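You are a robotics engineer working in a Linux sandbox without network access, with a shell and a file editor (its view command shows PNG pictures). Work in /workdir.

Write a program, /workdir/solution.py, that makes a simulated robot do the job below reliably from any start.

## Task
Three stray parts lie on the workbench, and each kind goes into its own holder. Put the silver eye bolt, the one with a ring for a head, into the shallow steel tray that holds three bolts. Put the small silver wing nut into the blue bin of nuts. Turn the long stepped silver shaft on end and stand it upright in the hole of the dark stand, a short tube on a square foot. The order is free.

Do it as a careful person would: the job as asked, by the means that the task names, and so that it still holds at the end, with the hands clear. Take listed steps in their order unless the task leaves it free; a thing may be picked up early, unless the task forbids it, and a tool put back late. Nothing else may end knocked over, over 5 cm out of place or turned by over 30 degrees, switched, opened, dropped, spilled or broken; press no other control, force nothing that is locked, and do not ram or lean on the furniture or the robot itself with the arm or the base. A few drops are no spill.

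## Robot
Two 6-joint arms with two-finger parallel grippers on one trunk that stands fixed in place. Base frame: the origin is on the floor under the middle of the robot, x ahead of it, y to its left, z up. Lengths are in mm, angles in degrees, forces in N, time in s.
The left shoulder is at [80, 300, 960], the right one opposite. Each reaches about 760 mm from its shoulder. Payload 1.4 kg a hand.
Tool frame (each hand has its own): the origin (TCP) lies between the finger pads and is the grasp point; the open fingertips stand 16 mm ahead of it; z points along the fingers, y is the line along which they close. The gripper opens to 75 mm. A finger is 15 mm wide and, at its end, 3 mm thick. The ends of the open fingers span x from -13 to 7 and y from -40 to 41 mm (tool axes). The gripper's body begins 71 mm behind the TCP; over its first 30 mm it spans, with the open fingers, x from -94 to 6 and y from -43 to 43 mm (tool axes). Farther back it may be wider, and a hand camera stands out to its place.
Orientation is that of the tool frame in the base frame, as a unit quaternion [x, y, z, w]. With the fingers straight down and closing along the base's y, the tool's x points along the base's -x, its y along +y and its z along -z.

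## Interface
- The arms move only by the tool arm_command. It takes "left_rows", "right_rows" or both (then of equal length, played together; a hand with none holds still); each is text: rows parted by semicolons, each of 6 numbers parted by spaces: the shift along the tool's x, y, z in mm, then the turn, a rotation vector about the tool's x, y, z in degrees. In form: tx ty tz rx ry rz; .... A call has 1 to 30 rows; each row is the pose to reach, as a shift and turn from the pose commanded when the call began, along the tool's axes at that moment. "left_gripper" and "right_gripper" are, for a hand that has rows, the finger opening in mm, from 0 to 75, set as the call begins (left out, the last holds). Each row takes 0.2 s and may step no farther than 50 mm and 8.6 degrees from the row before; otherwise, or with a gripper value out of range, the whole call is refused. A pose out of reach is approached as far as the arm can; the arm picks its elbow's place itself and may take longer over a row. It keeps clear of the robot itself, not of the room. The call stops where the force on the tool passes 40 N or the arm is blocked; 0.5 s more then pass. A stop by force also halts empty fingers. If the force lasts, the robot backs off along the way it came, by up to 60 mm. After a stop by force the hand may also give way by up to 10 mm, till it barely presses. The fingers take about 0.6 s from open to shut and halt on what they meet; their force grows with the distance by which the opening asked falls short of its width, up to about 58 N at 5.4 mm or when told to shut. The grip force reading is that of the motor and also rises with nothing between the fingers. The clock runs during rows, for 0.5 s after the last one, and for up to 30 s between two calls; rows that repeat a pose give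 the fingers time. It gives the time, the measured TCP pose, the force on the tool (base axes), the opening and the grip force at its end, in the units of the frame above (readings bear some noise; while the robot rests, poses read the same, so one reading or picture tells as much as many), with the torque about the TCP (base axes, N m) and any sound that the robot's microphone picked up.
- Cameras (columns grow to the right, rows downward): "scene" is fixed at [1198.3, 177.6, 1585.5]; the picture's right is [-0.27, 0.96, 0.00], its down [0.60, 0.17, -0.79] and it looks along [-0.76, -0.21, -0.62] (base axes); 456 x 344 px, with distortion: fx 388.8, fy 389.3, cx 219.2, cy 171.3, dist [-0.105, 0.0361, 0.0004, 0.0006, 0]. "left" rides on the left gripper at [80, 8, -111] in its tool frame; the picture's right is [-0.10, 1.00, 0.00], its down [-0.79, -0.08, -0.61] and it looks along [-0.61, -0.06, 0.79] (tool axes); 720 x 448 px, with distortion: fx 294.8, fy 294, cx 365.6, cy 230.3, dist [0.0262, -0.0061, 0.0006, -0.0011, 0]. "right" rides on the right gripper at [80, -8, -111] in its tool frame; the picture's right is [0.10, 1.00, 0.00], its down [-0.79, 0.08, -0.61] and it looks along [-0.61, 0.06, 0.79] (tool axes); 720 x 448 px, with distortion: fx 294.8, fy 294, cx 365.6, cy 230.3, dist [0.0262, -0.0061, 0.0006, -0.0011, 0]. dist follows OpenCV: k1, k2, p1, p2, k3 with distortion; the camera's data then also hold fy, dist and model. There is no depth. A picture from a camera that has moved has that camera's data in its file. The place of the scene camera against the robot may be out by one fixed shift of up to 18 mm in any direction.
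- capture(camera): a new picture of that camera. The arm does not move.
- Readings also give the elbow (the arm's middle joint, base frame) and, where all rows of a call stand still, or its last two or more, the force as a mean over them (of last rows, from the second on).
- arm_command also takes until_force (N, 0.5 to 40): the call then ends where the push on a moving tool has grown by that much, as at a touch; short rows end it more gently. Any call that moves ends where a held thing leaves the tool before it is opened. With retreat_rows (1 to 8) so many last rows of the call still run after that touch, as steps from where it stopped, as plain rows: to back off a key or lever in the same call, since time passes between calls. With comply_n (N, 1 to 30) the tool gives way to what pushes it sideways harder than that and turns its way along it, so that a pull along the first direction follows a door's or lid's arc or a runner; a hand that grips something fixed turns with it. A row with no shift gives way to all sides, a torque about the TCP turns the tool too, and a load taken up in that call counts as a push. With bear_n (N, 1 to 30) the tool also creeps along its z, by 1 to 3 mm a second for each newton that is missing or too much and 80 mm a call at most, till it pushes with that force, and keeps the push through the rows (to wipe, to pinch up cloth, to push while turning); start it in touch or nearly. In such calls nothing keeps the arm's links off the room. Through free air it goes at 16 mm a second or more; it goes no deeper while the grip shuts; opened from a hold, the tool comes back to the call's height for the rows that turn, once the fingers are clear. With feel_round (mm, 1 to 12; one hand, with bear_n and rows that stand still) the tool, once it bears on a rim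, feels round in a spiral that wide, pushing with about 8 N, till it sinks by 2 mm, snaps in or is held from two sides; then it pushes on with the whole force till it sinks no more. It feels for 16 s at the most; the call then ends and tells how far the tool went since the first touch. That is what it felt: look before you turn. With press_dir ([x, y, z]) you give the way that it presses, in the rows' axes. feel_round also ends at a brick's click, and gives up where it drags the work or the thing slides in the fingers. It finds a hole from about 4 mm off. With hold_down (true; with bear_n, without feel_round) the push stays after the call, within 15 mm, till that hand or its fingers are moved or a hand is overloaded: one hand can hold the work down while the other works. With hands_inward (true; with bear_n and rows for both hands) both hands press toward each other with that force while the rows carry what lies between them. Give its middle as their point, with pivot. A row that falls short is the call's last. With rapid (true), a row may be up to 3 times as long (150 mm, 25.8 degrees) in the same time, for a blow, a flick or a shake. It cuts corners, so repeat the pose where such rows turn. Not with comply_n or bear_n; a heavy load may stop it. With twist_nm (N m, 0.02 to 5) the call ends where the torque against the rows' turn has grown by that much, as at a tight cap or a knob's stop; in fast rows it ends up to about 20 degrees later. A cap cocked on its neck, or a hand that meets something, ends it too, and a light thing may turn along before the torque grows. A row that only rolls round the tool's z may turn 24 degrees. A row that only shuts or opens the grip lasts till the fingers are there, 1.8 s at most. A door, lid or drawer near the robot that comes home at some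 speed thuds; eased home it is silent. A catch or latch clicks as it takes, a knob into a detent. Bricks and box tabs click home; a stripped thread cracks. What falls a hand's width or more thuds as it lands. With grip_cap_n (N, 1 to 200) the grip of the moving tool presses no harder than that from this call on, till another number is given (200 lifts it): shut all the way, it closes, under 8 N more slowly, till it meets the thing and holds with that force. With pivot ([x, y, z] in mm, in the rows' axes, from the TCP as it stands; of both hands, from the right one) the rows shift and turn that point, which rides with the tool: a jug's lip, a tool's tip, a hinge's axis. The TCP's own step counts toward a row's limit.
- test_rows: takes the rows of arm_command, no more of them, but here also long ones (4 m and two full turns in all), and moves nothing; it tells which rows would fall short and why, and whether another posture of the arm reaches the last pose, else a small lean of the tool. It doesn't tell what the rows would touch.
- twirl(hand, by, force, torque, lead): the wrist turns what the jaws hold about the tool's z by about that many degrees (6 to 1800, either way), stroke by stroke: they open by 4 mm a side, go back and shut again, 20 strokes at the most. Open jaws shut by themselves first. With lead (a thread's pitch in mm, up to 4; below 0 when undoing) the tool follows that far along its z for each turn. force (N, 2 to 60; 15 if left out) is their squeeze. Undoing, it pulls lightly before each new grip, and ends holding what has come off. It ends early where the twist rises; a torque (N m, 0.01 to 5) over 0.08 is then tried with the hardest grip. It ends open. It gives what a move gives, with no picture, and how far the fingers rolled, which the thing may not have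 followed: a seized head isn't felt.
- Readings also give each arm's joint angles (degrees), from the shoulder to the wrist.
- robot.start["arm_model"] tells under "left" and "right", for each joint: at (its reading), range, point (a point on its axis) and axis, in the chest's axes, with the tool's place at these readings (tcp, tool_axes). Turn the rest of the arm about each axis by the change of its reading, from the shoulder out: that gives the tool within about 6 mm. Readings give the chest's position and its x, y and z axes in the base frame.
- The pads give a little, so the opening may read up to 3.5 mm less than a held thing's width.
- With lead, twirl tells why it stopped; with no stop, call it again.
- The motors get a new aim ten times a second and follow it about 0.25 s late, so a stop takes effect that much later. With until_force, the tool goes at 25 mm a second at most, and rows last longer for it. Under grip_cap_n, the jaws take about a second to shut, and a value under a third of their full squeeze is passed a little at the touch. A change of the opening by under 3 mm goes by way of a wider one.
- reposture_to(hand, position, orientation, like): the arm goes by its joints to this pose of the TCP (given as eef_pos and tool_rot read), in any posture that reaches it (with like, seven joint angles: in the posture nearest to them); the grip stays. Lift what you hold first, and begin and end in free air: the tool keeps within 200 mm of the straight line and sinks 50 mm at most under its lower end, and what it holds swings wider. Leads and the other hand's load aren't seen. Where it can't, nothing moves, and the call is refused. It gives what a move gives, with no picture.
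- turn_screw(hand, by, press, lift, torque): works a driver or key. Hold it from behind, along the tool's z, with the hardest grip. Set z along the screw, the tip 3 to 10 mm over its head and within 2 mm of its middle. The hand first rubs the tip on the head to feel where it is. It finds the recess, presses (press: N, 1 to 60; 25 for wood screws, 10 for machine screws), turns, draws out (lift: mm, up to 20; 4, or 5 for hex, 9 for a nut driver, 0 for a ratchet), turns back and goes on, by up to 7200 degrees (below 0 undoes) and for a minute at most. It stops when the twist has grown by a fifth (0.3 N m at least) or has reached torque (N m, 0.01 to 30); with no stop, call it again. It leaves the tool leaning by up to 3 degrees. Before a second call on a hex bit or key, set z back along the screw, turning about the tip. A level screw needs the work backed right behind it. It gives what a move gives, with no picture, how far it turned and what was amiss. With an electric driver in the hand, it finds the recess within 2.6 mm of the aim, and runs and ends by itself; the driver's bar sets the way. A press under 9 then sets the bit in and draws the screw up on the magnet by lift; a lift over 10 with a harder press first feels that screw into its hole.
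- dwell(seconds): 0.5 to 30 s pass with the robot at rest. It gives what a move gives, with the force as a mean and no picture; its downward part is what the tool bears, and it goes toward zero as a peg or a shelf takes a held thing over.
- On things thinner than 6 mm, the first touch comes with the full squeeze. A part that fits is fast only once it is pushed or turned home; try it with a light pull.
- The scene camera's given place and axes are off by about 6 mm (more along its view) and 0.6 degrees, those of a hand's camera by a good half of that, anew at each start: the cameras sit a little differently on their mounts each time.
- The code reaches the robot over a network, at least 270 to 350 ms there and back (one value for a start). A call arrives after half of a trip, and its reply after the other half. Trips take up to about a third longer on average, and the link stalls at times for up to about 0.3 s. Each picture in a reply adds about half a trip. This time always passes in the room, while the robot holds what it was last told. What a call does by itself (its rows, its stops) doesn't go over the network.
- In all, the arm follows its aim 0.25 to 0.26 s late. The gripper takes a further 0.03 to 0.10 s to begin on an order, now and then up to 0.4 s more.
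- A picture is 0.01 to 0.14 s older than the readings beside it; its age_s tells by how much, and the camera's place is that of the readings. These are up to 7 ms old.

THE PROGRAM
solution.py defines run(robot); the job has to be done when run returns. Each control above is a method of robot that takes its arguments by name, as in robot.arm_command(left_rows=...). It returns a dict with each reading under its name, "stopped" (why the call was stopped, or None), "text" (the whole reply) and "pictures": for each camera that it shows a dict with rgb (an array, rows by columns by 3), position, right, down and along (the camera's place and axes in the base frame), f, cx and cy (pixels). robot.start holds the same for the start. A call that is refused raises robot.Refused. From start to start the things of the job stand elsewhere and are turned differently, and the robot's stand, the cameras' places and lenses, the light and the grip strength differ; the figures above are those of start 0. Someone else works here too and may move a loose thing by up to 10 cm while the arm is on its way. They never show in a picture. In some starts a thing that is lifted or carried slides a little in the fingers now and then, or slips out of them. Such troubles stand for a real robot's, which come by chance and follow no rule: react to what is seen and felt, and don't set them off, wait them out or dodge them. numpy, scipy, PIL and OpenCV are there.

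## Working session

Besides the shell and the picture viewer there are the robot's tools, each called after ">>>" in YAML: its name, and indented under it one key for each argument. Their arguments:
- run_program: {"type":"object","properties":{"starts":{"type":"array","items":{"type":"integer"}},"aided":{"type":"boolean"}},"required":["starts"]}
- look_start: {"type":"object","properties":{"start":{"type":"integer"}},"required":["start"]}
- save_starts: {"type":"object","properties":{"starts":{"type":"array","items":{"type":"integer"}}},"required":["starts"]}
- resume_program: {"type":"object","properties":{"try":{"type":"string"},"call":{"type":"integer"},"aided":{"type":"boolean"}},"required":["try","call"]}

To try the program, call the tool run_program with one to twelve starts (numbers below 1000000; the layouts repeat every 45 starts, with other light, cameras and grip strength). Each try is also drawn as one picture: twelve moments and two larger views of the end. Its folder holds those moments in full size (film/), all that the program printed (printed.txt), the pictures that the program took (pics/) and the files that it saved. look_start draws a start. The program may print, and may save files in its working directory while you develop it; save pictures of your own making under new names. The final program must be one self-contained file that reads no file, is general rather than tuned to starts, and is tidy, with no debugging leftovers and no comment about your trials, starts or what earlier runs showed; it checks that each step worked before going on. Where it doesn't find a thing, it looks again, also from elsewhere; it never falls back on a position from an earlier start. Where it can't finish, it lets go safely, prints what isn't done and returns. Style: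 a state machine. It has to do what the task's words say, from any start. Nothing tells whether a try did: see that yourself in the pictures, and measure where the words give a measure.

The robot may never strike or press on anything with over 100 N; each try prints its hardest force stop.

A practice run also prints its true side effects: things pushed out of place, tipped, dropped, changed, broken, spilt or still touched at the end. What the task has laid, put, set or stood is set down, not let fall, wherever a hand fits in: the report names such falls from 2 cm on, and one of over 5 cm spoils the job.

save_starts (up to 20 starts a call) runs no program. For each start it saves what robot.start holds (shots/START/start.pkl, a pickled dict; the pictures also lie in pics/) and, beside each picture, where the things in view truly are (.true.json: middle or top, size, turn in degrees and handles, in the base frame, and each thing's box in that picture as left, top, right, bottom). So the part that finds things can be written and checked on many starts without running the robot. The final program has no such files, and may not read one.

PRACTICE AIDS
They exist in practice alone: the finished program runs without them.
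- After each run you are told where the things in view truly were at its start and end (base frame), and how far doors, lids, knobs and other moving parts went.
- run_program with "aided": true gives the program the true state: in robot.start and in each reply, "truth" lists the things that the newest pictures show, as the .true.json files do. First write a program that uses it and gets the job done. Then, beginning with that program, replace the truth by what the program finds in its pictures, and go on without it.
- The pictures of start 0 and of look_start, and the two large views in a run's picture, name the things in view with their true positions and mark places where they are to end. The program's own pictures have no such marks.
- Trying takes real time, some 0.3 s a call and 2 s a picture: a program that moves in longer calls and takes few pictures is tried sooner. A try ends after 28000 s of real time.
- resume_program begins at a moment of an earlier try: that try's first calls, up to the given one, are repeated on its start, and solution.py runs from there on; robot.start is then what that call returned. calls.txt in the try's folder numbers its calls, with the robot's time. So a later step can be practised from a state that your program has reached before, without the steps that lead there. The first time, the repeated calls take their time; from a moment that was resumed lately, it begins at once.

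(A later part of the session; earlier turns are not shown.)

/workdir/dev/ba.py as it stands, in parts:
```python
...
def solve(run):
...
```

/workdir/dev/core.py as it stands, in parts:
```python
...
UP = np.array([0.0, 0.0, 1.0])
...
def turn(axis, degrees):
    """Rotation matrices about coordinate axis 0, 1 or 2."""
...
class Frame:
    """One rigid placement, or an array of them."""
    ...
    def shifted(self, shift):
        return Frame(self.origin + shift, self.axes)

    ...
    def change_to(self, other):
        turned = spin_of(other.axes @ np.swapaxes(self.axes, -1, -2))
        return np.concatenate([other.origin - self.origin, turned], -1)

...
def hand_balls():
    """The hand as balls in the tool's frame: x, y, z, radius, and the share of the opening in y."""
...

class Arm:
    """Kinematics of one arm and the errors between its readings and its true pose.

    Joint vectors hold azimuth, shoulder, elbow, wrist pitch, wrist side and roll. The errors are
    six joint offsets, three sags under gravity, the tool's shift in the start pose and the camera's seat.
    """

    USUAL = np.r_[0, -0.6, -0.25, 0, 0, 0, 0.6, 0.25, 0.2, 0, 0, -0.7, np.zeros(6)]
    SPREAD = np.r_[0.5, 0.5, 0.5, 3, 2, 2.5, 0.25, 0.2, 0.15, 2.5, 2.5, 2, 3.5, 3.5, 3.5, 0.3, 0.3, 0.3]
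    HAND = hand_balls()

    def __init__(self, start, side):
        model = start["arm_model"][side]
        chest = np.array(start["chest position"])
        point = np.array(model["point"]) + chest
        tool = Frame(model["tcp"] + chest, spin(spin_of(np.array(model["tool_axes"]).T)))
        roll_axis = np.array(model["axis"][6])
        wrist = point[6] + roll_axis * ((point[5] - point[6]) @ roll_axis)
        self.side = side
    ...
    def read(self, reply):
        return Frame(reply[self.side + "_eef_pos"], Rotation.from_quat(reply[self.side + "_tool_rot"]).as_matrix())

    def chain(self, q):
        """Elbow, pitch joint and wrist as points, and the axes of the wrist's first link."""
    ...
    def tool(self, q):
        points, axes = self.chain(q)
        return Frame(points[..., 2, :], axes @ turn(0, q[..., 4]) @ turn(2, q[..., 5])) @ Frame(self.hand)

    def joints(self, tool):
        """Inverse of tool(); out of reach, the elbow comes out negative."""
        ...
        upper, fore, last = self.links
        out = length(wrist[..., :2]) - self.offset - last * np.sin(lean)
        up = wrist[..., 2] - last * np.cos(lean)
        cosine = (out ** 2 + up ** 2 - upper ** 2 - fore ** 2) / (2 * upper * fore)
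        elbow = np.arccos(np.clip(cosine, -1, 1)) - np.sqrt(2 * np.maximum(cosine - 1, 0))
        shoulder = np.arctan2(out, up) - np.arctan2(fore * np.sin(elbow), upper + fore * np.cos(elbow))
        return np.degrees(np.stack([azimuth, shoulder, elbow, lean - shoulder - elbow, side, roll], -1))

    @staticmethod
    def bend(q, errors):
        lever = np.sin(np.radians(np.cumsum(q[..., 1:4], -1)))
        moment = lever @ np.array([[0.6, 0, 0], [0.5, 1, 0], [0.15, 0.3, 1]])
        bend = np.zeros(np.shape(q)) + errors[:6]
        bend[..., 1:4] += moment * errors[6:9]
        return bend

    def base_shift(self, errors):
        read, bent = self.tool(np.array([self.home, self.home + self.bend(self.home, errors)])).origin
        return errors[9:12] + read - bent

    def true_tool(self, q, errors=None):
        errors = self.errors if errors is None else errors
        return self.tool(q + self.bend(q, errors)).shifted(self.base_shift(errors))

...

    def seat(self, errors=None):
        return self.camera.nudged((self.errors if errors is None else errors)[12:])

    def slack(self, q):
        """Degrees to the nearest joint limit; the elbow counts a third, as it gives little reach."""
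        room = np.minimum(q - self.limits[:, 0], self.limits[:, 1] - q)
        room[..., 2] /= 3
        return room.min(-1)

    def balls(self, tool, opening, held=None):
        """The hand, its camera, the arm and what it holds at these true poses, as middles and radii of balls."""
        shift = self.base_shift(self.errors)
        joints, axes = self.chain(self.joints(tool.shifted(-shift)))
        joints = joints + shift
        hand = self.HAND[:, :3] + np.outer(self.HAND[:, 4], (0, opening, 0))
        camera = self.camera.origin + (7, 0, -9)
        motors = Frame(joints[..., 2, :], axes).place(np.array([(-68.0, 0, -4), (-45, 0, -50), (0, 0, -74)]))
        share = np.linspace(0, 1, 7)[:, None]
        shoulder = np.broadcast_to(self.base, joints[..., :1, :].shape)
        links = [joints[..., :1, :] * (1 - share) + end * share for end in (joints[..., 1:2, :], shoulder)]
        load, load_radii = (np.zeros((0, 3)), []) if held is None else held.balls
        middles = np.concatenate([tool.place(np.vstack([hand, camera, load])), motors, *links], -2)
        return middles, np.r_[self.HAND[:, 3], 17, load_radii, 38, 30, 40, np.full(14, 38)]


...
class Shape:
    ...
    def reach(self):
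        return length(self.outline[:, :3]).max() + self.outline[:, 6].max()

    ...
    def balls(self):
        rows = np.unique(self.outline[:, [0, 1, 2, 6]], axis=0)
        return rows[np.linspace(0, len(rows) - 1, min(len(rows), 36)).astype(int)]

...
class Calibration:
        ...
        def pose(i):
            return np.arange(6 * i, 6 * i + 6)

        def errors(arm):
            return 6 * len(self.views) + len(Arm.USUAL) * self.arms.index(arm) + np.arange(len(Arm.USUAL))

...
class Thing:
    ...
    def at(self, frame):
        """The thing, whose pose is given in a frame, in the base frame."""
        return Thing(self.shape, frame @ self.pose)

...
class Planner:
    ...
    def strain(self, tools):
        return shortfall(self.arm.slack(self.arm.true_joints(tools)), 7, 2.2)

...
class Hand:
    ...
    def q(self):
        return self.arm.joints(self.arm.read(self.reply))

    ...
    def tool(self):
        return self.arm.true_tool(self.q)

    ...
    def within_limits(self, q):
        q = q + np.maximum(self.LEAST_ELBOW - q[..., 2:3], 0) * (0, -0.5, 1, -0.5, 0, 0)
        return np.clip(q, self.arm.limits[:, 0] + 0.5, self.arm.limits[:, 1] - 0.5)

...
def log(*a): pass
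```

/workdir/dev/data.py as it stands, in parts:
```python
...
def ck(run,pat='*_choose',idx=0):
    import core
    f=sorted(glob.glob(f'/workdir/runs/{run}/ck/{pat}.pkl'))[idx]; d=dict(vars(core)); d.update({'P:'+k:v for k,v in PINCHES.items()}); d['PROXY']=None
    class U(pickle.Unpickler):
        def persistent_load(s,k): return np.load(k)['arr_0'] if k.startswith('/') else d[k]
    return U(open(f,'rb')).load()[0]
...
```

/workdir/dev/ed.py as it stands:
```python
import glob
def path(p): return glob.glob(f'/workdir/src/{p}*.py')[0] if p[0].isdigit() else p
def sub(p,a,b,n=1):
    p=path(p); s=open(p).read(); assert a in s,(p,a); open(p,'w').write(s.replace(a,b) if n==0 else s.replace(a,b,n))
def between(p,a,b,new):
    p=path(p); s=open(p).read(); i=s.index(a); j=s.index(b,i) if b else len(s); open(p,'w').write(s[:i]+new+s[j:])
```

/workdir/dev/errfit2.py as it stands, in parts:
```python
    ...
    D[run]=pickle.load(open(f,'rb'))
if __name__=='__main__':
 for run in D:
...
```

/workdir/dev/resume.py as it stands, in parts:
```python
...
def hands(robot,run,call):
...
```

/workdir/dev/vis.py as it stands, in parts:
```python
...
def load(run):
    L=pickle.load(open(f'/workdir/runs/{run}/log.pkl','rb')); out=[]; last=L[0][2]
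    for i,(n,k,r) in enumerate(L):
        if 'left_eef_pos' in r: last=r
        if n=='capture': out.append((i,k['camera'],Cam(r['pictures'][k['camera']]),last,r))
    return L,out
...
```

View /tmp/m.png

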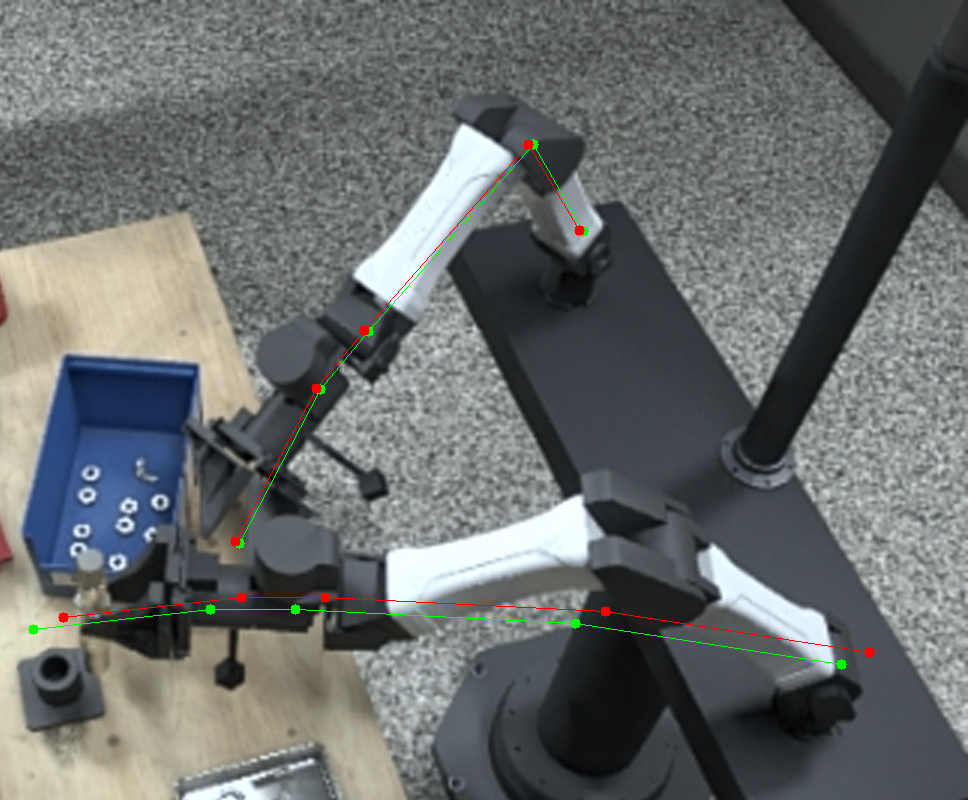

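```bash
cd /workdir && cat > dev/raise.py <<'E'
from data import *
import core
core.Arm.home=np.array([0,26.5,78,74.8,0,0.])
def things(r):
    T=r.get('truth') or []; return T.get('things',[]) if isinstance(T,dict) else T
for run in sys.argv[1:]:
    fs=sorted(glob.glob(f'runs/{run}/ck/*_sight.pkl'),key=lambda f:int(os.path.basename(f).split('_')[0]))
    if not fs: continue
    last=int(os.path.basename(fs[0]).split('_')[0]); J=ck(run,os.path.basename(fs[0])[:-4]); L=J.hand
    first=max(int(os.path.basename(f).split('_')[0]) for f in glob.glob(f'runs/{run}/ck/*_lift.pkl') if int(os.path.basename(f).split('_')[0])<last)
    LOG=pickle.load(open(f'runs/{run}/log.pkl','rb'))
    print(run,L.side,L.arm.errors[:12],L.arm.base_shift(L.arm.errors))
    idx=list(range(first,last+1)); 
    for i in idx[:3]+idx[3:-1:5]+idx[-1:]:
        n,k,r=LOG[i]; t=[t for t in things(r) if t['name']=='layshaft']
        if not t: continue
        rd=L.arm.read(r); q=L.arm.joints(rd); s=L.held.at(L.arm.true_tool(q)).pose@Frame((0,0,16))
        print('  ',i,'q',q[:5],'lean %.0f'%q[1:4].sum(),'err',(np.array(t[0]['centre'])-s.origin)@turn(2,q[0]))
E
dev/py dev/raise.py 018_start3 018_start11 018_start19 018_start26
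```

```text
018_start3 left [-0.3 -0.7 -0.5 -3.8 -0.8 -0.1  0.7  0.3  0.3 -0.1  1.1 -0.2] [-18.1   1.1   0.4]
   109 q [-8.9 50.  44.4 78.8  4.2] lean 173 err [-0.7  1.6 -0. ]
   110 q [-9.  49.9 44.4 78.6  4.4] lean 173 err [-1.6  2.6 -1.3]
   111 q [-8.9 50.4 33.3 91.7  4.6] lean 175 err [-2.1  2.7 -2.2]
   112 q [-11.3  51.1  28.4  81.8   4. ] lean 161 err [-2.7  5.4 -1.6]
   117 q [-14.8  53.5  25.1  66.2   3. ] lean 145 err [-2.5  5.9 -1.9]
   122 q [-18.6  56.7  21.   49.    1.9] lean 127 err [-4.5  4.4 -3.3]
   127 q [-22.3  60.7  16.   32.8   0.7] lean 109 err [-8.3  3.8 -2.5]
   132 q [-25.4  64.9  11.   19.3  -0. ] lean 95 err [-11.7   3.4  -5.4]
   137 q [-25.6  65.1  19.3  14.   -0.2] lean 98 err [-8.8  2.8 -9.2]
   140 q [-25.8  67.1  17.6  14.8  -0.3] lean 100 err [-8.6  3.3 -1.6]
018_start11 left [ 0.2 -0.9 -0.2 -0.7  0.4 -2.3  0.8  0.2  0.2  0.2 -0.5 -0.9] [-2.9  1.5 -2. ]
   139 q [-9.5 34.1 70.2 66.  -0.6] lean 170 err [-1.1  0.6  2.4]
   140 q [-9.4 33.9 70.1 66.  -0.3] lean 170 err [-1.7  0.5  0.9]
   141 q [-9.4 31.8 62.6 77.8 -0.3] lean 172 err [-1.8  0.8 -0.1]
   142 q [-10.4  34.8  53.6  70.   -0.4] lean 158 err [-1.1  2.5 -0. ]
   147 q [-12.3  43.6  40.7  54.2  -0.6] lean 139 err [-2.   1.8  0.1]
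   152 q [-14.1  52.5  27.3  38.7  -0.5] lean 119 err [-1.6  1.9 -0.8]
   157 q [-16.1  61.9  13.   24.1  -0.6] lean 99 err [-2.3  0.7 -2.6]
   162 q [-17.2  68.7   8.2  12.1  -0.3] lean 89 err [-0.9 -0.2 -2.7]
   167 q [-17.3  71.   12.1   9.3  -0.3] lean 93 err [-2.1  0.5 -2.8]
   169 q [-17.3  70.7  12.7   9.2  -0.4] lean 93 err [-2.3 -0.5 -3.1]
018_start19 left [-0.1 -0.8 -0.4 -0.5 -0.6  2.9  0.6  0.3  0.2  0.5  0.  -0.8] [-3.2 -3.3 -2.7]
   132 q [-5.9 36.8 63.7 73.6 -1.9] lean 174 err [-0.3  0.1 -0.9]
   133 q [-6.  36.6 63.8 73.4 -1.7] lean 174 err [-0.8  1.6 -2.1]
   134 q [-6.  36.4 53.4 85.5 -1.7] lean 175 err [-1.2  1.3 -3. ]
   135 q [-8.9 41.1 43.7 74.  -1.6] lean 159 err [-1.5  1.7 -2.8]
   140 q [-12.9  48.7  33.   58.2  -0.9] lean 140 err [-1.1  0.9 -3. ]
   145 q [-16.8  56.9  21.5  43.   -0.6] lean 121 err [-0.8  0.7 -3.9]
   150 q [-20.6  63.7  12.1  25.6  -0.2] lean 101 err [ 0.  -0.4 -4.9]
   155 q [-24.4  67.9  10.3   5.1   0.4] lean 83 err [ 1.6 -1.6 -5.8]
   160 q [-24.6  73.    9.7   4.9   0.7] lean 88 err [ 0.5 -0.5 -4.5]
   161 q [-24.6  75.2   7.9   4.5   0.8] lean 88 err [ 1.  -0.5 -4.5]
018_start26 left [ 0.4 -0.3 -0.5  3.6  1.5  0.6  0.6  0.1  0.1  1.3 -0.1 -1.1] [14.4  1.7 -4.5]
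   149 q [-15.9  61.2  22.8  89.2   6.7] lean 173 err [-2.1  0.4  1.8]
   150 q [-15.9  61.5  21.7  88.9   6.9] lean 172 err [-3.7  0.4 -1.3]
   151 q [-15.5  53.4  28.2  85.5   7.2] lean 167 err [-1.8 -3.  -2.2]
   152 q [-15.9  50.9  30.8  78.7   5.8] lean 160 err [-2.7  0.  -3. ]
   157 q [-17.4  48.5  35.8  63.7   1.4] lean 148 err [-3.2 -0.1 -3.6]
   162 q [-19.8  45.1  42.6  42.4  -5.2] lean 130 err [-4.2 -0.5 -5.3]
   167 q [-21.9  42.   49.1  22.1 -11.2] lean 113 err [-4.2 -0.4 -8. ]
   172 q [-24.2  38.5  55.8   1.7 -17.1] lean 96 err [-2.2  0.7 -9.3]
   177 q [-25.   40.2  57.8  -3.8 -19.1] lean 94 err [-2.4  0.6 -7.2]
   179 q [-25.   41.   59.9  -5.3 -18.9] lean 96 err [-2.3  0.2 -6.3]
```

```bash
cd /workdir && dev/py - <<'E'
from data import *
def things(r):
    T=r.get('truth') or []; return T.get('things',[]) if isinstance(T,dict) else T
for run,c,rng in (('018_start17','161_sight',list(range(132,162))),('018_start3','140_sight',range(110,141,3))):
  J=ck(run,c); L,R=J.hands; A=L.arm
  LOG=pickle.load(open(f'runs/{run}/log.pkl','rb')); print(A.links,A.hand,A.offset,A.base)
  for i in rng:
    n,k,r=LOG[i]; t=[t for t in things(r) if t['name']=='layshaft'][0]
    rd=A.read(r); q=A.joints(rd); T=A.true_tool(q); s=L.held.at(T).pose@Frame((0,0,16))
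    err=np.array(t['centre'])-s.origin
    qt=A.joints(T.shifted(err)); cmd=A.joints(Frame(k['position'],Rotation.from_quat(k['orientation']).as_matrix())) if 'position' in k else q*0
    print(i,'%.1f'%r['time'],'q',q[1:4],'true',qt[1:4],'d',(qt-q)[1:4],'cmd',cmd[1:4],'E',(T.origin+err-rd.origin)@turn(2,q[0]),'age',r['pictures']['scene']['age_s'] if 'pictures' in r and 'scene' in r['pictures'] else '')
E
```

```text
[264.  252.2  74. ] [ 44.   -0.  166.2] 20.0 [ 60.2 300.  960. ]
132 387.1 q [41.  59.7 75.1] true [34.5 69.8 65.3] d [-6.5 10.2 -9.8] cmd [0. 0. 0.] E [-2.9 -6.6  6.7] age 
133 389.8 q [40.4 50.4 87.7] true [33.3 61.6 77.5] d [ -7.2  11.2 -10.2] cmd [0. 0. 0.] E [-2.9 -6.7  5. ] age 
134 392.5 q [45.  39.  76.6] true [36.2 53.5 64.7] d [ -8.7  14.6 -11.9] cmd [0. 0. 0.] E [-6.5 -6.2  9.3] age 
135 393.6 q [46.  37.8 72.8] true [37.  52.9 60.6] d [ -9.   15.1 -12.1] cmd [43.5 35.4 67. ] E [-7.5 -5.9 10.6] age 
136 394.6 q [47.9 35.1 69.5] true [38.3 51.8 56.5] d [ -9.6  16.6 -13. ] cmd [45.  33.1 63.1] E [-9.2 -5.8 10.6] age 
137 395.8 q [49.  33.3 65.6] true [39.1 50.6 52.2] d [ -9.9  17.3 -13.5] cmd [46.6 30.7 59.2] E [-9.8 -6.1 11.3] age 
138 396.9 q [50.6 31.5 62.4] true [40.  50.2 48.3] d [-10.5  18.7 -14.2] cmd [48.1 28.4 55.3] E [-11.8  -6.3  11.9] age 
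139 397.9 q [51.7 30.  58.6] true [40.8 49.7 43.9] d [-10.9  19.7 -14.7] cmd [49.6 26.  51.4] E [-13.   -6.5  12.4] age 
140 399.0 q [54.1 25.7 56.6] true [41.8 48.2 40.4] d [-12.3  22.5 -16.1] cmd [51.1 23.6 47.5] E [-15.5  -6.7  12.7] age 
141 400.1 q [55.3 24.1 52.6] true [42.3 48.3 35.6] d [-13.   24.1 -17.1] cmd [52.6 21.3 43.7] E [-17.8  -7.1  12.8] age 
142 401.1 q [57.8 21.1 50.5] true [44.5 43.8 35.2] d [-13.3  22.7 -15.3] cmd [54.1 18.9 39.9] E [-17.1  -8.5  24.1] age 
143 402.2 q [58.7 19.3 46.1] true [43.4 48.3 26.4] d [-15.2  29.  -19.7] cmd [55.6 16.6 36.1] E [-23.5  -7.9  12.8] age 
144 403.2 q [61.1 16.4 42.9] true [45.3 44.4 24.9] d [-15.8  28.  -18. ] cmd [57.2 14.2 32.3] E [-23.5  -7.7  24.6] age 
145 404.3 q [63.2 14.5 40.4] true [45.2 47.  20. ] d [-18.   32.5 -20.4] cmd [58.7 11.9 28.5] E [-29.1  -7.7  23.3] age 
146 405.4 q [65.  12.  35.8] true [44.5 50.7 11.7] d [-20.5  38.7 -24.1] cmd [60.2  9.5 24.8] E [-37.   -8.4  18.1] age 
147 406.4 q [67.5  8.2 34.8] true [45.1 47.5 12. ] d [-22.4  39.3 -22.7] cmd [61.8  7.2 21. ] E [-38.3  -9.   33.2] age 
148 407.5 q [66.5  7.8 28.9] true [44.  53.7 -0.3] d [-22.6  45.9 -29.2] cmd [62.7  6.  16.8] E [-43.3  -9.    5.9] age 
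149 408.6 q [67.6  8.2 23.9] true [43.5 56.  -5.6] d [-24.1  47.8 -29.5] cmd [63.1  6.  12. ] E [-51.   -9.5  10.6] age 
150 409.6 q [68.1  8.3 19.3] true [ 44.1  56.5 -10.7] d [-24.   48.2 -30. ] cmd [63.5  6.   7.3] E [-52.9  -9.4   9.2] age 
151 410.8 q [68.   9.3 13.8] true [ 44.1  58.1 -16.9] d [-23.8  48.7 -30.7] cmd [63.9  6.   2.6] E [-56.8  -9.8   6.1] age 
152 412.0 q [68.6  8.3 11.3] true [ 44.2  57.2 -19.1] d [-24.4  48.9 -30.3] cmd [64.4  6.  -2. ] E [-57.8  -9.7  10.2] age 
153 413.1 q [67.8 10.7  8.4] true [ 44.4  59.9 -23.3] d [-23.4  49.2 -31.6] cmd [65.7  6.  -2. ] E [-60.6  -9.4   0.8] age 
154 414.1 q [70.5  9.1  9.6] true [ 45.9  58.7 -21.1] d [-24.6  49.5 -30.7] cmd [67.   6.  -1.9] E [-60.4  -8.9  11.4] age 
155 415.2 q [72.   8.1 10.5] true [ 46.9  58.9 -21. ] d [-25.1  50.8 -31.5] cmd [68.3  6.  -1.9] E [-60.6  -9.5  11.1] age 
156 416.3 q [72.8  9.4  9.6] true [ 47.5  60.  -21.4] d [-25.3  50.6 -31. ] cmd [69.3  6.  -2.2] E [-63.1  -9.5  15.1] age 
157 417.4 q [73.3 10.   7.7] true [ 48.2  61.8 -24.7] d [-25.1  51.7 -32.4] cmd [70.3  6.  -2.5] E [-66.   -8.7   9.5] age 
158 418.5 q [73.5 10.5  7.2] true [ 48.8  62.3 -25.7] d [-24.7  51.8 -32.9] cmd [71.2  6.  -3.4] E [-66.4  -8.7   6.1] age 
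159 419.5 q [75.4  8.9  8.1] true [ 49.7  60.5 -23.6] d [-25.7  51.6 -31.7] cmd [71.8  6.  -3.6] E [-64.3  -9.3  16.4] age 
160 420.6 q [76.   7.7  9.3] true [ 50.   60.6 -23.4] d [-25.9  52.9 -32.8] cmd [71.3  6.  -3.2] E [-64.1  -9.3  13.1] age 
161 421.6 q [73.3 12.3  6.1] true [ 50.5  63.3 -27.9] d [-22.8  51.1 -34.1] cmd [70.   7.5 -3.7] E [-66.   -9.3  -5.3] age 
[264.  252.2  74. ] [ 44.   -0.  166.3] 20.000249998437518 [ 60.  299.9 960. ]
110 324.0 q [49.9 44.4 78.6] true [44.3 54.2 70.3] d [-5.6  9.8 -8.3] cmd [0. 0. 0.] E [-3.1  0.   3.2] age 
113 331.0 q [51.5 27.5 80.5] true [43.7 41.7 70.2] d [ -7.9  14.2 -10.3] cmd [48.7 26.1 75. ] E [-5.2  2.1  4.6] age 
116 334.3 q [53.6 24.6 70.5] true [45.3 39.6 59.8] d [ -8.3  15.1 -10.6] cmd [50.4 23.1 63.5] E [-6.3  0.6  7.4] age 
119 337.6 q [55.  22.8 59.8] true [46.2 38.8 48.6] d [ -8.8  16.1 -11.1] cmd [52.2 20.2 52. ] E [-8.1 -1.2  9.2] age 
122 340.8 q [56.7 21.  49. ] true [47.1 39.1 36.8] d [ -9.6  18.1 -12.3] cmd [54.  17.2 40.7] E [-11.   -2.    9.1] age 
125 344.1 q [60.5 15.9 41.2] true [49.3 36.1 28.5] d [-11.2  20.2 -12.7] cmd [55.8 14.3 29.4] E [-14.1  -2.3  15.8] age 
128 347.4 q [62.2 12.4 31.2] true [49.1 37.3 15.8] d [-13.1  24.9 -15.4] cmd [57.7 11.4 18.4] E [-19.1  -4.1  13.3] age 
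131 350.7 q [63.8 11.1 19.7] true [49.4 38.9  2.7] d [-14.4  27.7 -17. ] cmd [59.5  8.5  7.7] E [-24.2  -5.6  12.2] age 
134 353.9 q [67.6  8.9 20.8] true [51.6 40.   2. ] d [-15.9  31.1 -18.8] cmd [63.5  8.5  7.9] E [-25.9  -6.2  11.8] age 
137 357.2 q [65.1 19.3 14. ] true [54.4 41.9 -1.4] d [-10.8  22.6 -15.4] cmd [62.7 15.8  3. ] E [-20.8  -6.1   6. ] age 
140 360.5 q [67.1 17.6 14.8] true [55.8 39.8  0.5] d [-11.4  22.1 -14.4] cmd [63.2 14.2  4.1] E [-20.3  -5.7  13.5] age 
```

```bash
cd /workdir && dev/py - <<'E'
from data import *
def things(r):
    T=r.get('truth') or []; return T.get('things',[]) if isinstance(T,dict) else T
run='018_start17'
J=ck(run,'161_sight'); L,R=J.hands; A=L.arm
LOG=pickle.load(open(f'runs/{run}/log.pkl','rb'))
for i in list(range(161,206)):
    n,k,r=LOG[i]
    if 'left_eef_pos' not in r or 'right_rows' in k and i not in (162,173): continue
    t=[t for t in things(r) if t['name']=='layshaft'][0]
    rd=A.read(r); q=A.joints(rd); T=A.true_tool(q); s=L.held.at(T).pose@Frame((0,0,16))
    err=np.array(t['centre'])-s.origin
    qt=A.joints(T.shifted(err)); cmd=A.joints(Frame(k['position'],Rotation.from_quat(k['orientation']).as_matrix())) if 'position' in k else q*0
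    print(i,'%.1f'%r['time'],'q',q[1:4],'d',(qt-q)[1:4],'cmd',cmd[1:4],'E',(T.origin+err-rd.origin)@turn(2,q[0]))
E
```

```text
161 421.6 q [73.3 12.3  6.1] d [-22.8  51.1 -34.1] cmd [70.   7.5 -3.7] E [-66.   -9.3  -5.3]
162 427.6 q [73.4 12.4  6.8] d [-23.5  47.7 -30. ] cmd [0. 0. 0.] E [-61.2  -8.7  14.1]
176 486.4 q [72.  13.   6.8] d [-22.4  48.4 -31.8] cmd [67.5  9.1 -3.7] E [-62.  -10.4   1.6]
177 487.4 q [71.5 11.7  8.1] d [-22.8  45.2 -28.2] cmd [66.2  9.1 -3.8] E [-55.9 -10.8  17.1]
178 488.5 q [70.  11.9  8.2] d [-23.2  46.7 -29.4] cmd [64.9  9.1 -3.9] E [-58.9 -11.9  11.9]
179 489.5 q [66.9 15.7  8.3] d [-19.9  46.3 -32.2] cmd [63.4 11.2 -0.1] E [-57.9 -12.3 -13.8]
180 490.7 q [65.3 17.8 14.5] d [-18.   39.7 -27.5] cmd [61.9 13.4  3.6] E [-46.1 -12.9  -2.4]
181 491.7 q [63.3 19.7 17.4] d [-15.8  35.8 -25.7] cmd [60.4 15.5  7.5] E [-38.7 -14.4  -4. ]
182 492.8 q [62.6 20.9 22.3] d [-15.1  31.8 -22.5] cmd [59.  17.7 11.3] E [-32.8 -14.8   6.1]
183 493.9 q [60.5 24.5 24.2] d [-13.2  29.2 -21.7] cmd [57.5 19.9 15.2] E [-29.1 -14.9   1.4]
184 495.0 q [59.5 26.  27. ] d [-12.6  28.3 -21.5] cmd [56.  22.1 19.1] E [-27.2 -15.7  -1.2]
185 496.1 q [58.7 28.2 31.6] d [-11.4  23.3 -17.7] cmd [54.6 24.2 23.1] E [-20.9 -15.4   9.9]
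186 497.1 q [58.4 29.  36. ] d [-11.1  22.5 -17.2] cmd [53.1 26.4 27. ] E [-18.8 -15.7   9.9]
187 498.2 q [57.1 30.4 40. ] d [-10.6  21.5 -16.7] cmd [51.7 28.6 31. ] E [-16.8 -15.8   8.8]
188 499.3 q [55.1 33.2 43.2] d [ -9.9  19.7 -15.6] cmd [50.2 30.8 35. ] E [-14.7 -16.1   9.2]
189 500.3 q [53.7 35.  46.7] d [ -9.6  18.6 -14.8] cmd [48.8 33.  38.9] E [-13.5 -16.8   9.8]
190 501.4 q [52.3 36.9 50.4] d [ -9.3  17.8 -14.3] cmd [47.4 35.2 42.9] E [-12.2 -16.3   9.3]
191 502.5 q [50.5 39.6 53.4] d [ -8.6  16.  -13.3] cmd [45.9 37.4 46.9] E [-10.  -15.9   9.8]
192 503.6 q [49.2 41.7 57.2] d [ -8.2  15.2 -12.8] cmd [44.5 39.6 50.9] E [ -8.5 -16.3   8.5]
193 504.6 q [47.5 43.4 60.9] d [ -7.9  14.2 -12.1] cmd [43.  41.7 54.9] E [ -7.1 -16.2   9. ]
194 505.7 q [46.  45.6 64.4] d [ -7.5  13.3 -11.7] cmd [41.6 43.9 58.9] E [ -5.7 -16.    7.9]
195 506.8 q [44.3 48.  67.4] d [ -7.2  12.5 -11.2] cmd [40.2 46.1 62.9] E [ -4.7 -16.3   7.4]
196 507.9 q [42.5 50.6 70.7] d [ -6.8  11.7 -10.7] cmd [38.7 48.3 67. ] E [ -3.5 -15.6   6.4]
197 508.9 q [41.4 52.  74.9] d [ -6.5  11.  -10.3] cmd [37.3 50.5 71. ] E [ -2.1 -15.4   5.4]
198 510.0 q [39.7 54.1 78.4] d [-6.2 10.3 -9.9] cmd [35.9 52.7 75. ] E [ -0.9 -15.    4.9]
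199 511.1 q [38.  56.7 81.4] d [-5.9  9.4 -9.3] cmd [34.5 54.9 79.1] E [  0.2 -15.8   4.4]
200 512.9 q [39.7 57.1 79.9] d [-6.1 10.  -9.8] cmd [0. 0. 0.] E [ -0.8 -15.1   3.5]
201 514.4 q [41.1 56.6 78.4] d [-6.1  9.8 -9.6] cmd [0. 0. 0.] E [ -0.5 -15.7   5. ]
202 515.6 q [41.4 57.3 76.6] d [-6.1  9.8 -9.5] cmd [0. 0. 0.] E [ -0.9 -15.5   5.9]
203 516.9 q [41.4 57.5 76.4] d [-6.1  9.6 -9.4] cmd [0. 0. 0.] E [ -0.7 -15.8   6.4]
204 518.2 q [41.  58.6 75.2] d [-6.1  9.5 -9.2] cmd [0. 0. 0.] E [ -0.9 -16.3   7.2]
205 519.4 q [40.6 59.4 74.5] d [-6.   9.3 -9.1] cmd [0. 0. 0.] E [ -0.8 -16.4   7.4]
```

```bash
cd /workdir && cat > dev/dls.py <<'E'
from data import *
def things(r):
    T=r.get('truth') or []; return T.get('things',[]) if isinstance(T,dict) else T
def seqs():
    out=[]
    for run,c,rng in (('018_start17','161_sight',list(range(133,163))),('018_start17','161_sight',list(range(176,200))),('018_start3','140_sight',range(111,141)),('018_start26','179_sight',range(151,180)),('018_start19','161_sight',range(134,162))):
        J=ck(run,c); L=J.hands[0]; LOG=pickle.load(open(f'runs/{run}/log.pkl','rb'))
        q=np.array([L.arm.joints(L.arm.read(LOG[i][2])) for i in rng]); P=np.array([[t for t in things(LOG[i][2]) if t['name']=='layshaft'][0]['centre'] for i in rng])
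        out.append((run,L.arm,L.held.pose@Frame((0,0,16)),q,P))
    return out
def jac(A,q):
    T=A.tool(q); J=np.stack([T.change_to(A.tool(q+1e-3*e)) for e in np.eye(6)],-1)/1e-3
    J[...,:3,:]*=180/np.pi; return J      # mm/rad, rad/rad
def dls(J,x,lam,w):
    W=np.r_[1,1,1,w,w,w]; J=J*W[:,None]; x=x*W
    return (np.swapaxes(J,-1,-2)@np.linalg.solve(J@np.swapaxes(J,-1,-2)+lam**2*np.eye(6),x[...,None]))[...,0]
def modelA(A,q,p,s):
    c=A.base_shift(A.errors)*s
    return A.tool(q+A.bend(q,A.errors)+np.degrees(dls(jac(A,q),np.r_[c,0,0,0],p[0],p[1])))
def modelB(A,q,p,s):
    c=A.base_shift(A.errors)*s; J=jac(A,q); x=(J@np.radians(A.bend(q,A.errors))[...,None])[...,0]+np.r_[c,0,0,0]
    return A.tool(q+np.degrees(dls(J,x,p[0],p[1])))
def modelC(A,q,p,s):
    c=A.base_shift(A.errors)*s; qb=q+A.bend(q,A.errors)
    return A.tool(qb+np.degrees(dls(jac(A,qb),np.r_[c,0,0,0],p[0],p[1])))
def modelO(A,q,p,s): return A.true_tool(q)
if __name__=='__main__':
  S=seqs()
  for M in (modelO,modelA,modelB,modelC):
    def res(x,flat=True):
        r=[((M(A,q,x[:2],x[2])@H@Frame(x[3+3*i:6+3*i])).origin-P) for i,(run,A,H,q,P) in enumerate(S)]
        r=[(e[:,None]@turn(2,s[3][:,0]))[:,0] for e,s in zip(r,S)]
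        return np.r_[np.concatenate([(e*(1,1,.2)).ravel() for e in r]),x[3:]/10] if flat else r
    f=least_squares(res,np.r_[12,300,1,np.zeros(3*len(S))],loss='soft_l1',x_scale=np.r_[3,100,.1,np.ones(3*len(S))])
    print(M.__name__,'%.0f'%f.cost,f.x[:2],'%.2f'%f.x[2],f.x[3:])
    for e in res(f.x,False)[:3]: print('   ',e[::2,0])
E
dev/py dev/dls.py
```

```text
modelO 678 [  12.  -437.2] 2.57 [-3.1 -5.  32.2  4.9  0.7 12.5 -5.  -3.7  7.3  1.2 -1.8  2.6  0.3 -0.7 -0.5]
    [ -2.4 -10.8 -13.8 -15.  -15.1 -14.  -11.7  -6.6   1.    3.1   5.2   6.3  11.6  10.3  11.7]
    [29.  25.6 15.4  4.9  1.7 -2.6 -3.3 -2.2 -2.  -1.3  0.1  1. ]
    [-2.4 -2.6 -2.5 -3.  -2.5 -2.  -1.3 -0.4  1.2  2.4  2.8  4.4  6.5  0.8 -0.3]
modelA 220 [  9.6 150. ] 1.05 [-1.9  0.   1.8  6.2  2.3  3.  -4.8 -2.4  0.4  1.3 -1.1  2.7  0.1 -0.7 -0.5]
    [-1.9 -0.6 -0.6  0.2  0.7  1.  -0.5 -0.6  2.6 -0.1  2.2 -4.8  2.8 -3.   9.1]
    [ 8.2  3.4  7.4  1.1  1.4 -2.3 -2.1 -0.9 -0.8 -0.5  0.4  0.4]
    [-4.1 -2.9 -2.3 -2.  -1.3 -0.9 -0.4 -0.2  1.4  0.8 -0.3  1.   3.9  1.4 -0. ]
modelB 220 [  9.5 154.4] 1.05 [-1.9 -0.   1.9  6.2  2.3  3.1 -4.8 -2.4  0.4  1.3 -1.1  2.7  0.  -0.7 -0.5]
    [-1.9 -0.6 -0.6  0.2  0.8  1.1 -0.5 -0.6  2.6 -0.1  2.3 -4.8  2.9 -3.   9.1]
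    [ 8.3  3.4  7.5  1.2  1.4 -2.3 -2.1 -0.8 -0.8 -0.5  0.3  0.4]
    [-4.1 -2.9 -2.3 -2.  -1.3 -0.9 -0.4 -0.2  1.4  0.8 -0.4  1.   3.9  1.4  0. ]
modelC 218 [ 10.5 154.1] 1.05 [-1.6  0.1  1.6  6.6  2.3  2.9 -4.8 -2.4  0.6  1.4 -1.1  2.8  0.  -0.7 -0.4]
    [-1.8 -0.5 -0.6  0.2  0.7  1.  -0.5 -0.5  2.3 -0.3  2.3 -4.4  3.1 -2.5  9.2]
    [ 8.2  3.3  7.2  0.9  1.2 -2.4 -2.2 -0.9 -0.9 -0.5  0.4  0.5]
    [-4.1 -2.9 -2.3 -2.1 -1.4 -1.  -0.4 -0.2  1.4  0.9 -0.1  1.2  3.9  1.2 -0.2]
```

```bash
cd /workdir && cat > dev/dls2.py <<'E'
from dls import *
S=[]
for run,c,rng in (('018_start17','161_sight',list(range(133,163))),('018_start17','161_sight',list(range(176,200))),('018_start3','140_sight',range(111,141))):
    J=ck(run,c); L=J.hands[0]; LOG=pickle.load(open(f'runs/{run}/log.pkl','rb')); rng=[i for i in rng if 'position' in LOG[i][1]]
    q=np.array([L.arm.joints(L.arm.read(LOG[i][2])) for i in rng]); P=np.array([[t for t in things(LOG[i][2]) if t['name']=='layshaft'][0]['centre'] for i in rng])
    cmd=np.array([L.arm.joints(Frame(LOG[i][1]['position'],Rotation.from_quat(LOG[i][1]['orientation']).as_matrix())) for i in rng])
    S.append((run,L.arm,L.held.pose@Frame((0,0,16)),q,P,cmd))
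for mode in ('read','cmd','mean'):
  for free in (0,1):
    def M(A,q,cmd,p,s):
        c=A.base_shift(A.errors)*s; at={'read':q,'cmd':cmd,'mean':q+np.median(cmd-q,0)*0+(cmd-q)/2}[mode]
        return A.tool(q+A.bend(q,A.errors)+np.degrees(dls(jac(A,at),np.r_[c,0,0,0],*(p if free else (10,150)))))
    def res(x,flat=True):
        r=[((M(A,q,cmd,x[:2],x[2+(i==2)])@H@Frame(x[4+3*i:7+3*i])).origin-P) for i,(run,A,H,q,P,cmd) in enumerate(S)]
        r=[(e[:,None]@turn(2,s[3][:,0]))[:,0] for e,s in zip(r,S)]
        return np.r_[np.concatenate([(e*(1,1,.1)).ravel() for e in r]),x[4:]/10] if flat else r
    f=least_squares(res,np.r_[10,150,1,1,np.zeros(3*len(S))],loss='soft_l1',x_scale=np.r_[3,100,.1,.1,np.ones(3*len(S))])
    print(mode,'%.0f'%f.cost,f.x[:2],'%.2f %.2f'%tuple(f.x[2:4]),f.x[4:])
    if free:
      for e in res(f.x,False)[:3]: print('   ',e[:,0])
E
dev/py dev/dls2.py
```

```text
read 120 [    10.  -19459.8] 1.07 0.86 [-2.3  0.1  1.2  5.8  2.7  2.4 -5.  -2.7  6.9]
read 118 [ 10.  161.6] 1.06 0.86 [-2.1  0.1  0.9  5.9  2.6  2.8 -5.  -2.6  6.5]
    [-0.7 -0.1 -0.6  0.3  0.3  0.4  0.8 -2.4  1.1 -2.9 -0.6  1.8 -0.7 -0.   2.7 -0.1  0.2 -3.8  2.5 -2.  -4.1  0.4  3.2  4.7 -2.5 -4.6  9.3]
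    [ 7.7 -1.4  2.9 12.1  6.9  3.3  0.7  0.9  1.1 -2.4 -2.5 -2.5 -2.3 -1.6 -1.  -1.4 -0.9 -0.8 -0.6 -0.2  0.2  0.1  0.2  0.1]
    [-0.5 -0.9 -0.5 -0.9 -1.1  0.1 -0.9 -0.5 -0.9 -0.5 -0.7 -1.  -0.5  0.4  0.8 -0.1  0.8  1.3  0.2  0.7  1.6  2.   4.1  1.5  0.5 -1.  -0.8 -0.2]
cmd 110 [10.  98.8] 0.89 0.88 [-0.3 -0.2  6.2  7.4  1.5  7.6 -4.  -2.4  2.4]
cmd 72 [ 11.3 245. ] 1.06 0.91 [-1.2  0.5 -3.5  8.   2.2 -2.2 -4.4 -2.3  2.1]
    [ 0.3  1.3  0.4  0.8 -0.3  1.6  0.8 -1.8  0.1 -3.6 -3.1 -0.8 -0.5  1.   4.4  2.4  0.8  0.5 -2.7 -0.8  0.5 -0.3  0.1 -1.5 -0.8  2.1 -2.5]
    [-0.2 -2.8  1.   4.2  0.4 -0.9 -0.4 -1.7  0.5 -2.5 -0.9 -0.  -0.5  0.3  1.   0.1  0.4  0.7  0.7  0.8  0.8  0.9  0.8  0.4]
    [-0.7 -1.2 -0.3 -0.5 -1.4  0.4 -0.8 -0.3 -0.1 -1.1  0.   0.7  0.5  1.  -0.2  1.3  1.3 -0.1  0.1  0.6  0.8  3.9  3.1 -1.1 -0.  -1.1 -1.9 -0.9]
mean 99 [  10.  3119.9] 0.97 0.90 [-0.9 -0.1  3.5  6.7  1.9  5.5 -4.6 -2.4  3.7]
mean 76 [ 11.4 240. ] 1.08 0.91 [-1.5  0.4 -3.4  6.8  2.8 -0.5 -4.8 -2.4  3.8]
    [-0.1  0.7  0.2  0.9  0.5  1.5  1.3 -1.7  1.  -3.  -1.8  0.3 -1.2  0.1  3.1  1.  -0.  -1.2 -1.1 -1.5 -1.  -0.4  0.8  0.4 -1.5  0.1  3.8]
    [ 3.5 -2.5  1.6  8.2  3.7  1.2 -0.  -0.3  0.8 -2.5 -1.8 -1.4 -1.4 -0.7 -0.  -0.7 -0.3 -0.2 -0.1  0.1  0.3  0.2  0.1 -0.1]
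    [-0.8 -1.3 -0.6 -0.8 -1.4  0.1 -0.9 -0.5 -0.6 -0.8 -0.4 -0.3 -0.2  0.6  0.3  0.5  0.9  0.6  0.1  0.6  1.2  2.9  3.7  0.5  0.4 -0.9 -1.2 -0.4]
```

```bash
cd /workdir && cat dev/cal.py; dev/py dev/cal.py 018_start17:100 018_start26:100 018_start3:100 018_start32:100 2>&1 | tail -30
```

```text
from data import *
for run in sys.argv[1:]:
    run,upto=(run.split(':')+[None])[:2]; n=int(run.split('start')[1]); t0=time.time()
    cal,views=survey(run,int(upto) if upto else 31); t=truth(n); T={}
    for k in ('bin','stand','tray'):
        T[k]=find([SH[k]],views[1:],list(T.values()),SEARCHED)
    print(run,int(time.time()-t0),'s tied',sum(v.tied for v in views),*[T[k].pose.origin[:2]-t[k][:2] for k in T],[round(T[k].match,2) for k in T],'scene',cal.scene_given.change_to(cal.scene.camera))
    for arm in cal.arms:
        r=np.array([(arm.true_tool(v.q)@arm.seat()).change_to(v.camera) for v in cal.views if v.arm is arm])
        print('   ',arm.side[0],len(r),arm.errors[:12],arm.base_shift(arm.errors),'rms',np.sqrt((r**2).mean(0)).round(2).tolist())
Still running in the background as job /tmp/bash_jobs.1000/6246e3451283 (pid 6623).
```

```bash
cd /workdir && cat /tmp/bash_jobs.1000/6246e3451283/stdout | tail; ps aux --sort=-%cpu | head -5; free -m
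```

```text
from data import *
for run in sys.argv[1:]:
    run,upto=(run.split(':')+[None])[:2]; n=int(run.split('start')[1]); t0=time.time()
    cal,views=survey(run,int(upto) if upto else 31); t=truth(n); T={}
    for k in ('bin','stand','tray'):
        T[k]=find([SH[k]],views[1:],list(T.values()),SEARCHED)
    print(run,int(time.time()-t0),'s tied',sum(v.tied for v in views),*[T[k].pose.origin[:2]-t[k][:2] for k in T],[round(T[k].match,2) for k in T],'scene',cal.scene_given.change_to(cal.scene.camera))
    for arm in cal.arms:
        r=np.array([(arm.true_tool(v.q)@arm.seat()).change_to(v.camera) for v in cal.views if v.arm is arm])
        print('   ',arm.side[0],len(r),arm.errors[:12],arm.base_shift(arm.errors),'rms',np.sqrt((r**2).mean(0)).round(2).tolist())
USER       PID %CPU %MEM    VSZ   RSS TTY      STAT START   TIME COMMAND
agent     6647 33.3  0.1   7112  4220 ?        R    05:19   0:00 ps aux --sort=-%cpu
root         1  0.4  0.3  68828 14260 ?        S<Ll Dec21   1:53 /process_api --firecracker-init --addr 0.0.0.0:2024 --max-ws-buffer-size 32768 --block-local-connections --log-vsock-port 5002 --control-vsock-port 5001 --listen-vsock-port 2024 --tcp-readiness-only --auth-required
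               total        used        free      shared  buff/cache   available
Mem:            3984         541        3058          13         611        3443
Swap:              0           0           0
```

```bash
cd /workdir && cp dev/core.py /tmp/core_old.py && dev/py - <<'E'
from ed import *
between('20','    @staticmethod\n    def bend','    def seat(','''    def jacobian(self, q):
        """For each joint: how it shifts and turns the tool, the turn counted as a shift at the end of a lever."""
        points, axes = self.chain(q)
        tool, across = self.tool(q), axes[..., 1]
        shoulder = self.base + self.offset * np.cross(across, UP)
        pivots = np.stack([self.base + 0 * across, shoulder, *np.moveaxis(points, -2, 0), points[..., 2, :]], -2)
        turns = np.stack([UP + 0 * across, across, across, across, axes[..., 0], tool.axes[..., 2]], -2)
        return np.concatenate([np.cross(turns, tool.origin[..., None, :] - pivots), self.LEVER * turns], -1)

    @staticmethod
    def offsets(q, errors):
        lever = np.sin(np.radians(np.cumsum(q[..., 1:4], -1)))
        moment = lever @ np.array([[0.6, 0, 0], [0.5, 1, 0], [0.15, 0.3, 1]])
        offsets = np.zeros(np.shape(q)) + errors[:6]
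        offsets[..., 1:4] += moment * errors[6:9]
        return offsets

    def bend(self, q, errors):
        """Degrees by which the joints differ from their readings: their offsets, and a fixed shift of the tool."""
        read, bent = self.tool(np.array([self.home, self.home + self.offsets(self.home, errors)])).origin
        jacobian = self.jacobian(q)
        normal = jacobian @ np.swapaxes(jacobian, -1, -2) + self.DAMPING ** 2 * np.eye(6)
        shift = np.linalg.solve(normal, jacobian[..., :3] @ (errors[9:12] + read - bent)[:, None])[..., 0]
        return self.offsets(q, errors) + np.degrees(shift)

    def true_tool(self, q, errors=None):
        return self.tool(q + self.bend(q, self.errors if errors is None else errors))

    def true_joints(self, tool):
        """The joint readings at which the tool truly has that pose.

        As the arm straightens, the elbow's bend grows so that its product with the reading stays about the same.
        """
        q = true = self.joints(tool)
        elbow = true[..., 2:3]
        for _ in range(3):
            q = with_elbow(q, np.maximum(q[..., 2:3], np.maximum(elbow / 2, 10)))
            bend = self.bend(q, self.errors)
            square = elbow * abs(elbow) - 4 * (bend * q)[..., 2:3]
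            q = with_elbow(true - bend, (elbow + np.sign(square) * np.sqrt(abs(square))) / 2)
        return q

''')
sub('20','''class Arm:''','''def with_elbow(q, elbow):
    """Joint vectors with another elbow angle and the wrist in the same direction."""
    return q + (elbow - q[..., 2:3]) * (0, -0.5, 1, -0.5, 0, 0)


class Arm:''')
sub('20','''    HAND = hand_balls()
''','''    LEVER, DAMPING = 240, 11
    HAND = hand_balls()
''')
between('20','    def slack(','    def balls(','''    def slack(self, tool):
        """Degrees to the nearest joint limit; the elbow counts a third, as it gives little reach."""
        q, true = self.true_joints(tool), self.joints(tool)
        room = np.minimum(np.minimum(q, true) - self.limits[:, 0], self.limits[:, 1] - np.maximum(q, true))
        room[..., 2] = np.minimum(room[..., 2], 2 * q[..., 2] - true[..., 2]) / 3
        return room.min(-1)

''')
sub('20','''        shift = self.base_shift(self.errors)
        joints, axes = self.chain(self.joints(tool.shifted(-shift)))
        joints = joints + shift
''','''        joints, axes = self.chain(self.joints(tool))
''')
sub('50','self.arm.slack(self.arm.true_joints(tools))','self.arm.slack(tools)')
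sub('60','''        q = q + np.maximum(self.LEAST_ELBOW - q[..., 2:3], 0) * (0, -0.5, 1, -0.5, 0, 0)
''','''        q = with_elbow(q, np.maximum(q[..., 2:3], self.LEAST_ELBOW))
''')
E
sleep 120; cat /tmp/bash_jobs.1000/6246e3451283/stdout | tail -12
```

```text
from data import *
for run in sys.argv[1:]:
    run,upto=(run.split(':')+[None])[:2]; n=int(run.split('start')[1]); t0=time.time()
    cal,views=survey(run,int(upto) if upto else 31); t=truth(n); T={}
    for k in ('bin','stand','tray'):
        T[k]=find([SH[k]],views[1:],list(T.values()),SEARCHED)
    print(run,int(time.time()-t0),'s tied',sum(v.tied for v in views),*[T[k].pose.origin[:2]-t[k][:2] for k in T],[round(T[k].match,2) for k in T],'scene',cal.scene_given.change_to(cal.scene.camera))
    for arm in cal.arms:
        r=np.array([(arm.true_tool(v.q)@arm.seat()).change_to(v.camera) for v in cal.views if v.arm is arm])
        print('   ',arm.side[0],len(r),arm.errors[:12],arm.base_shift(arm.errors),'rms',np.sqrt((r**2).mean(0)).round(2).tolist())
```

```bash
cd /workdir && kill -INT 6626; sleep 2; cat /tmp/bash_jobs.1000/6246e3451283/stdout | tail -32 | cut -c1-220
```

```text
        r=np.array([(arm.true_tool(v.q)@arm.seat()).change_to(v.camera) for v in cal.views if v.arm is arm])
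        print('   ',arm.side[0],len(r),arm.errors[:12],arm.base_shift(arm.errors),'rms',np.sqrt((r**2).mean(0)).round(2).tolist())
    l 7 [-0.3  0.1 -0.2 -6.8 -0.1  1.4  0.6  0.2  0.1 -0.4 -0.7 -1.1] [-28.8  -0.5   5.4] rms [1.28, 1.95, 1.68, 0.12, 0.21, 0.15]
    r 9 [-0.3 -0.4 -0.2  0.6 -1.5  3.   0.6  0.2  0.2  0.4  0.7 -0.8] [ 2.9 -4.6 -1.3] rms [0.4, 0.67, 0.5, 0.12, 0.06, 0.1]
018_start26 194 s tied 14 [-0.9 -1.6] [ 0.8 -2.7] [ 2.5 -2.5] [0.51, 0.48, 0.43] scene [  5.2   1.5 -11.4   0.7   0.3   0.4]
    l 10 [ 0.2 -0.3 -0.3  3.3  1.5  0.7  0.6  0.2  0.1  1.2 -0.3 -1. ] [14.7  2.3 -3.5] rms [0.37, 1.62, 0.83, 0.15, 0.07, 0.14]
    r 4 [ 0.1 -0.7 -0.4  0.8  1.4 -0.1  0.6  0.2  0.2 -1.5  0.2 -0.6] [ 0.5  3.7 -3.2] rms [0.46, 0.62, 0.2, 0.17, 0.03, 0.13]
018_start3 193 s tied 15 [ 1.9 -1.2] [ 0.5 -0.8] [ 0.5 -0.7] [0.54, 0.49, 0.43] scene [  2.1 -15.8  -4.3   0.1  -0.1   0.2]
    l 9 [-0.3 -0.7 -0.6 -3.8 -0.8 -0.2  0.7  0.3  0.3 -0.1  1.3 -0.1] [-18.    1.3   0.1] rms [0.45, 1.14, 0.25, 0.08, 0.07, 0.12]
    r 6 [-0.  -0.4 -0.3 -4.7 -0.4  4.5  0.7  0.2  0.2  0.  -0.6 -1.2] [-20.  -5.   2.] rms [0.45, 0.98, 0.42, 0.08, 0.09, 0.12]
Traceback (most recent call last):
  File "/workdir/dev/cal.py", line 6, in <module>
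    T[k]=find([SH[k]],views[1:],list(T.values()),SEARCHED)
         ~~~~^^^^^^^^^^^^^^^^^^^^^^^^^^^^^^^^^^^^^^^^^^^^^
  File "/workdir/dev/core.py", line 836, in find
    found = ranked((fit(thing, views, (), (0, 1)), score)
  File "/workdir/dev/core.py", line 831, in ranked
    found = [(thing, score) for thing, score in found
                                                ^^^^^
  File "/workdir/dev/core.py", line 836, in <genexpr>
    found = ranked((fit(thing, views, (), (0, 1)), score)
                    ~~~^^^^^^^^^^^^^^^^^^^^^^^^^^
  File "/workdir/dev/core.py", line 745, in fit
    field = edge_fields(view)[stage].astype(np.float32)
            ~~~~~~~~~~~^^^^^^
  File "/workdir/dev/core.py", line 706, in edge_fields
    field = np.dstack([(across ** 2 - down ** 2).sum(-1), (2 * across * down).sum(-1)])
                       ~~~~~~~~~~~~~~~~~~~~~~~~~~~~~^^^^
KeyboardInterrupt
```

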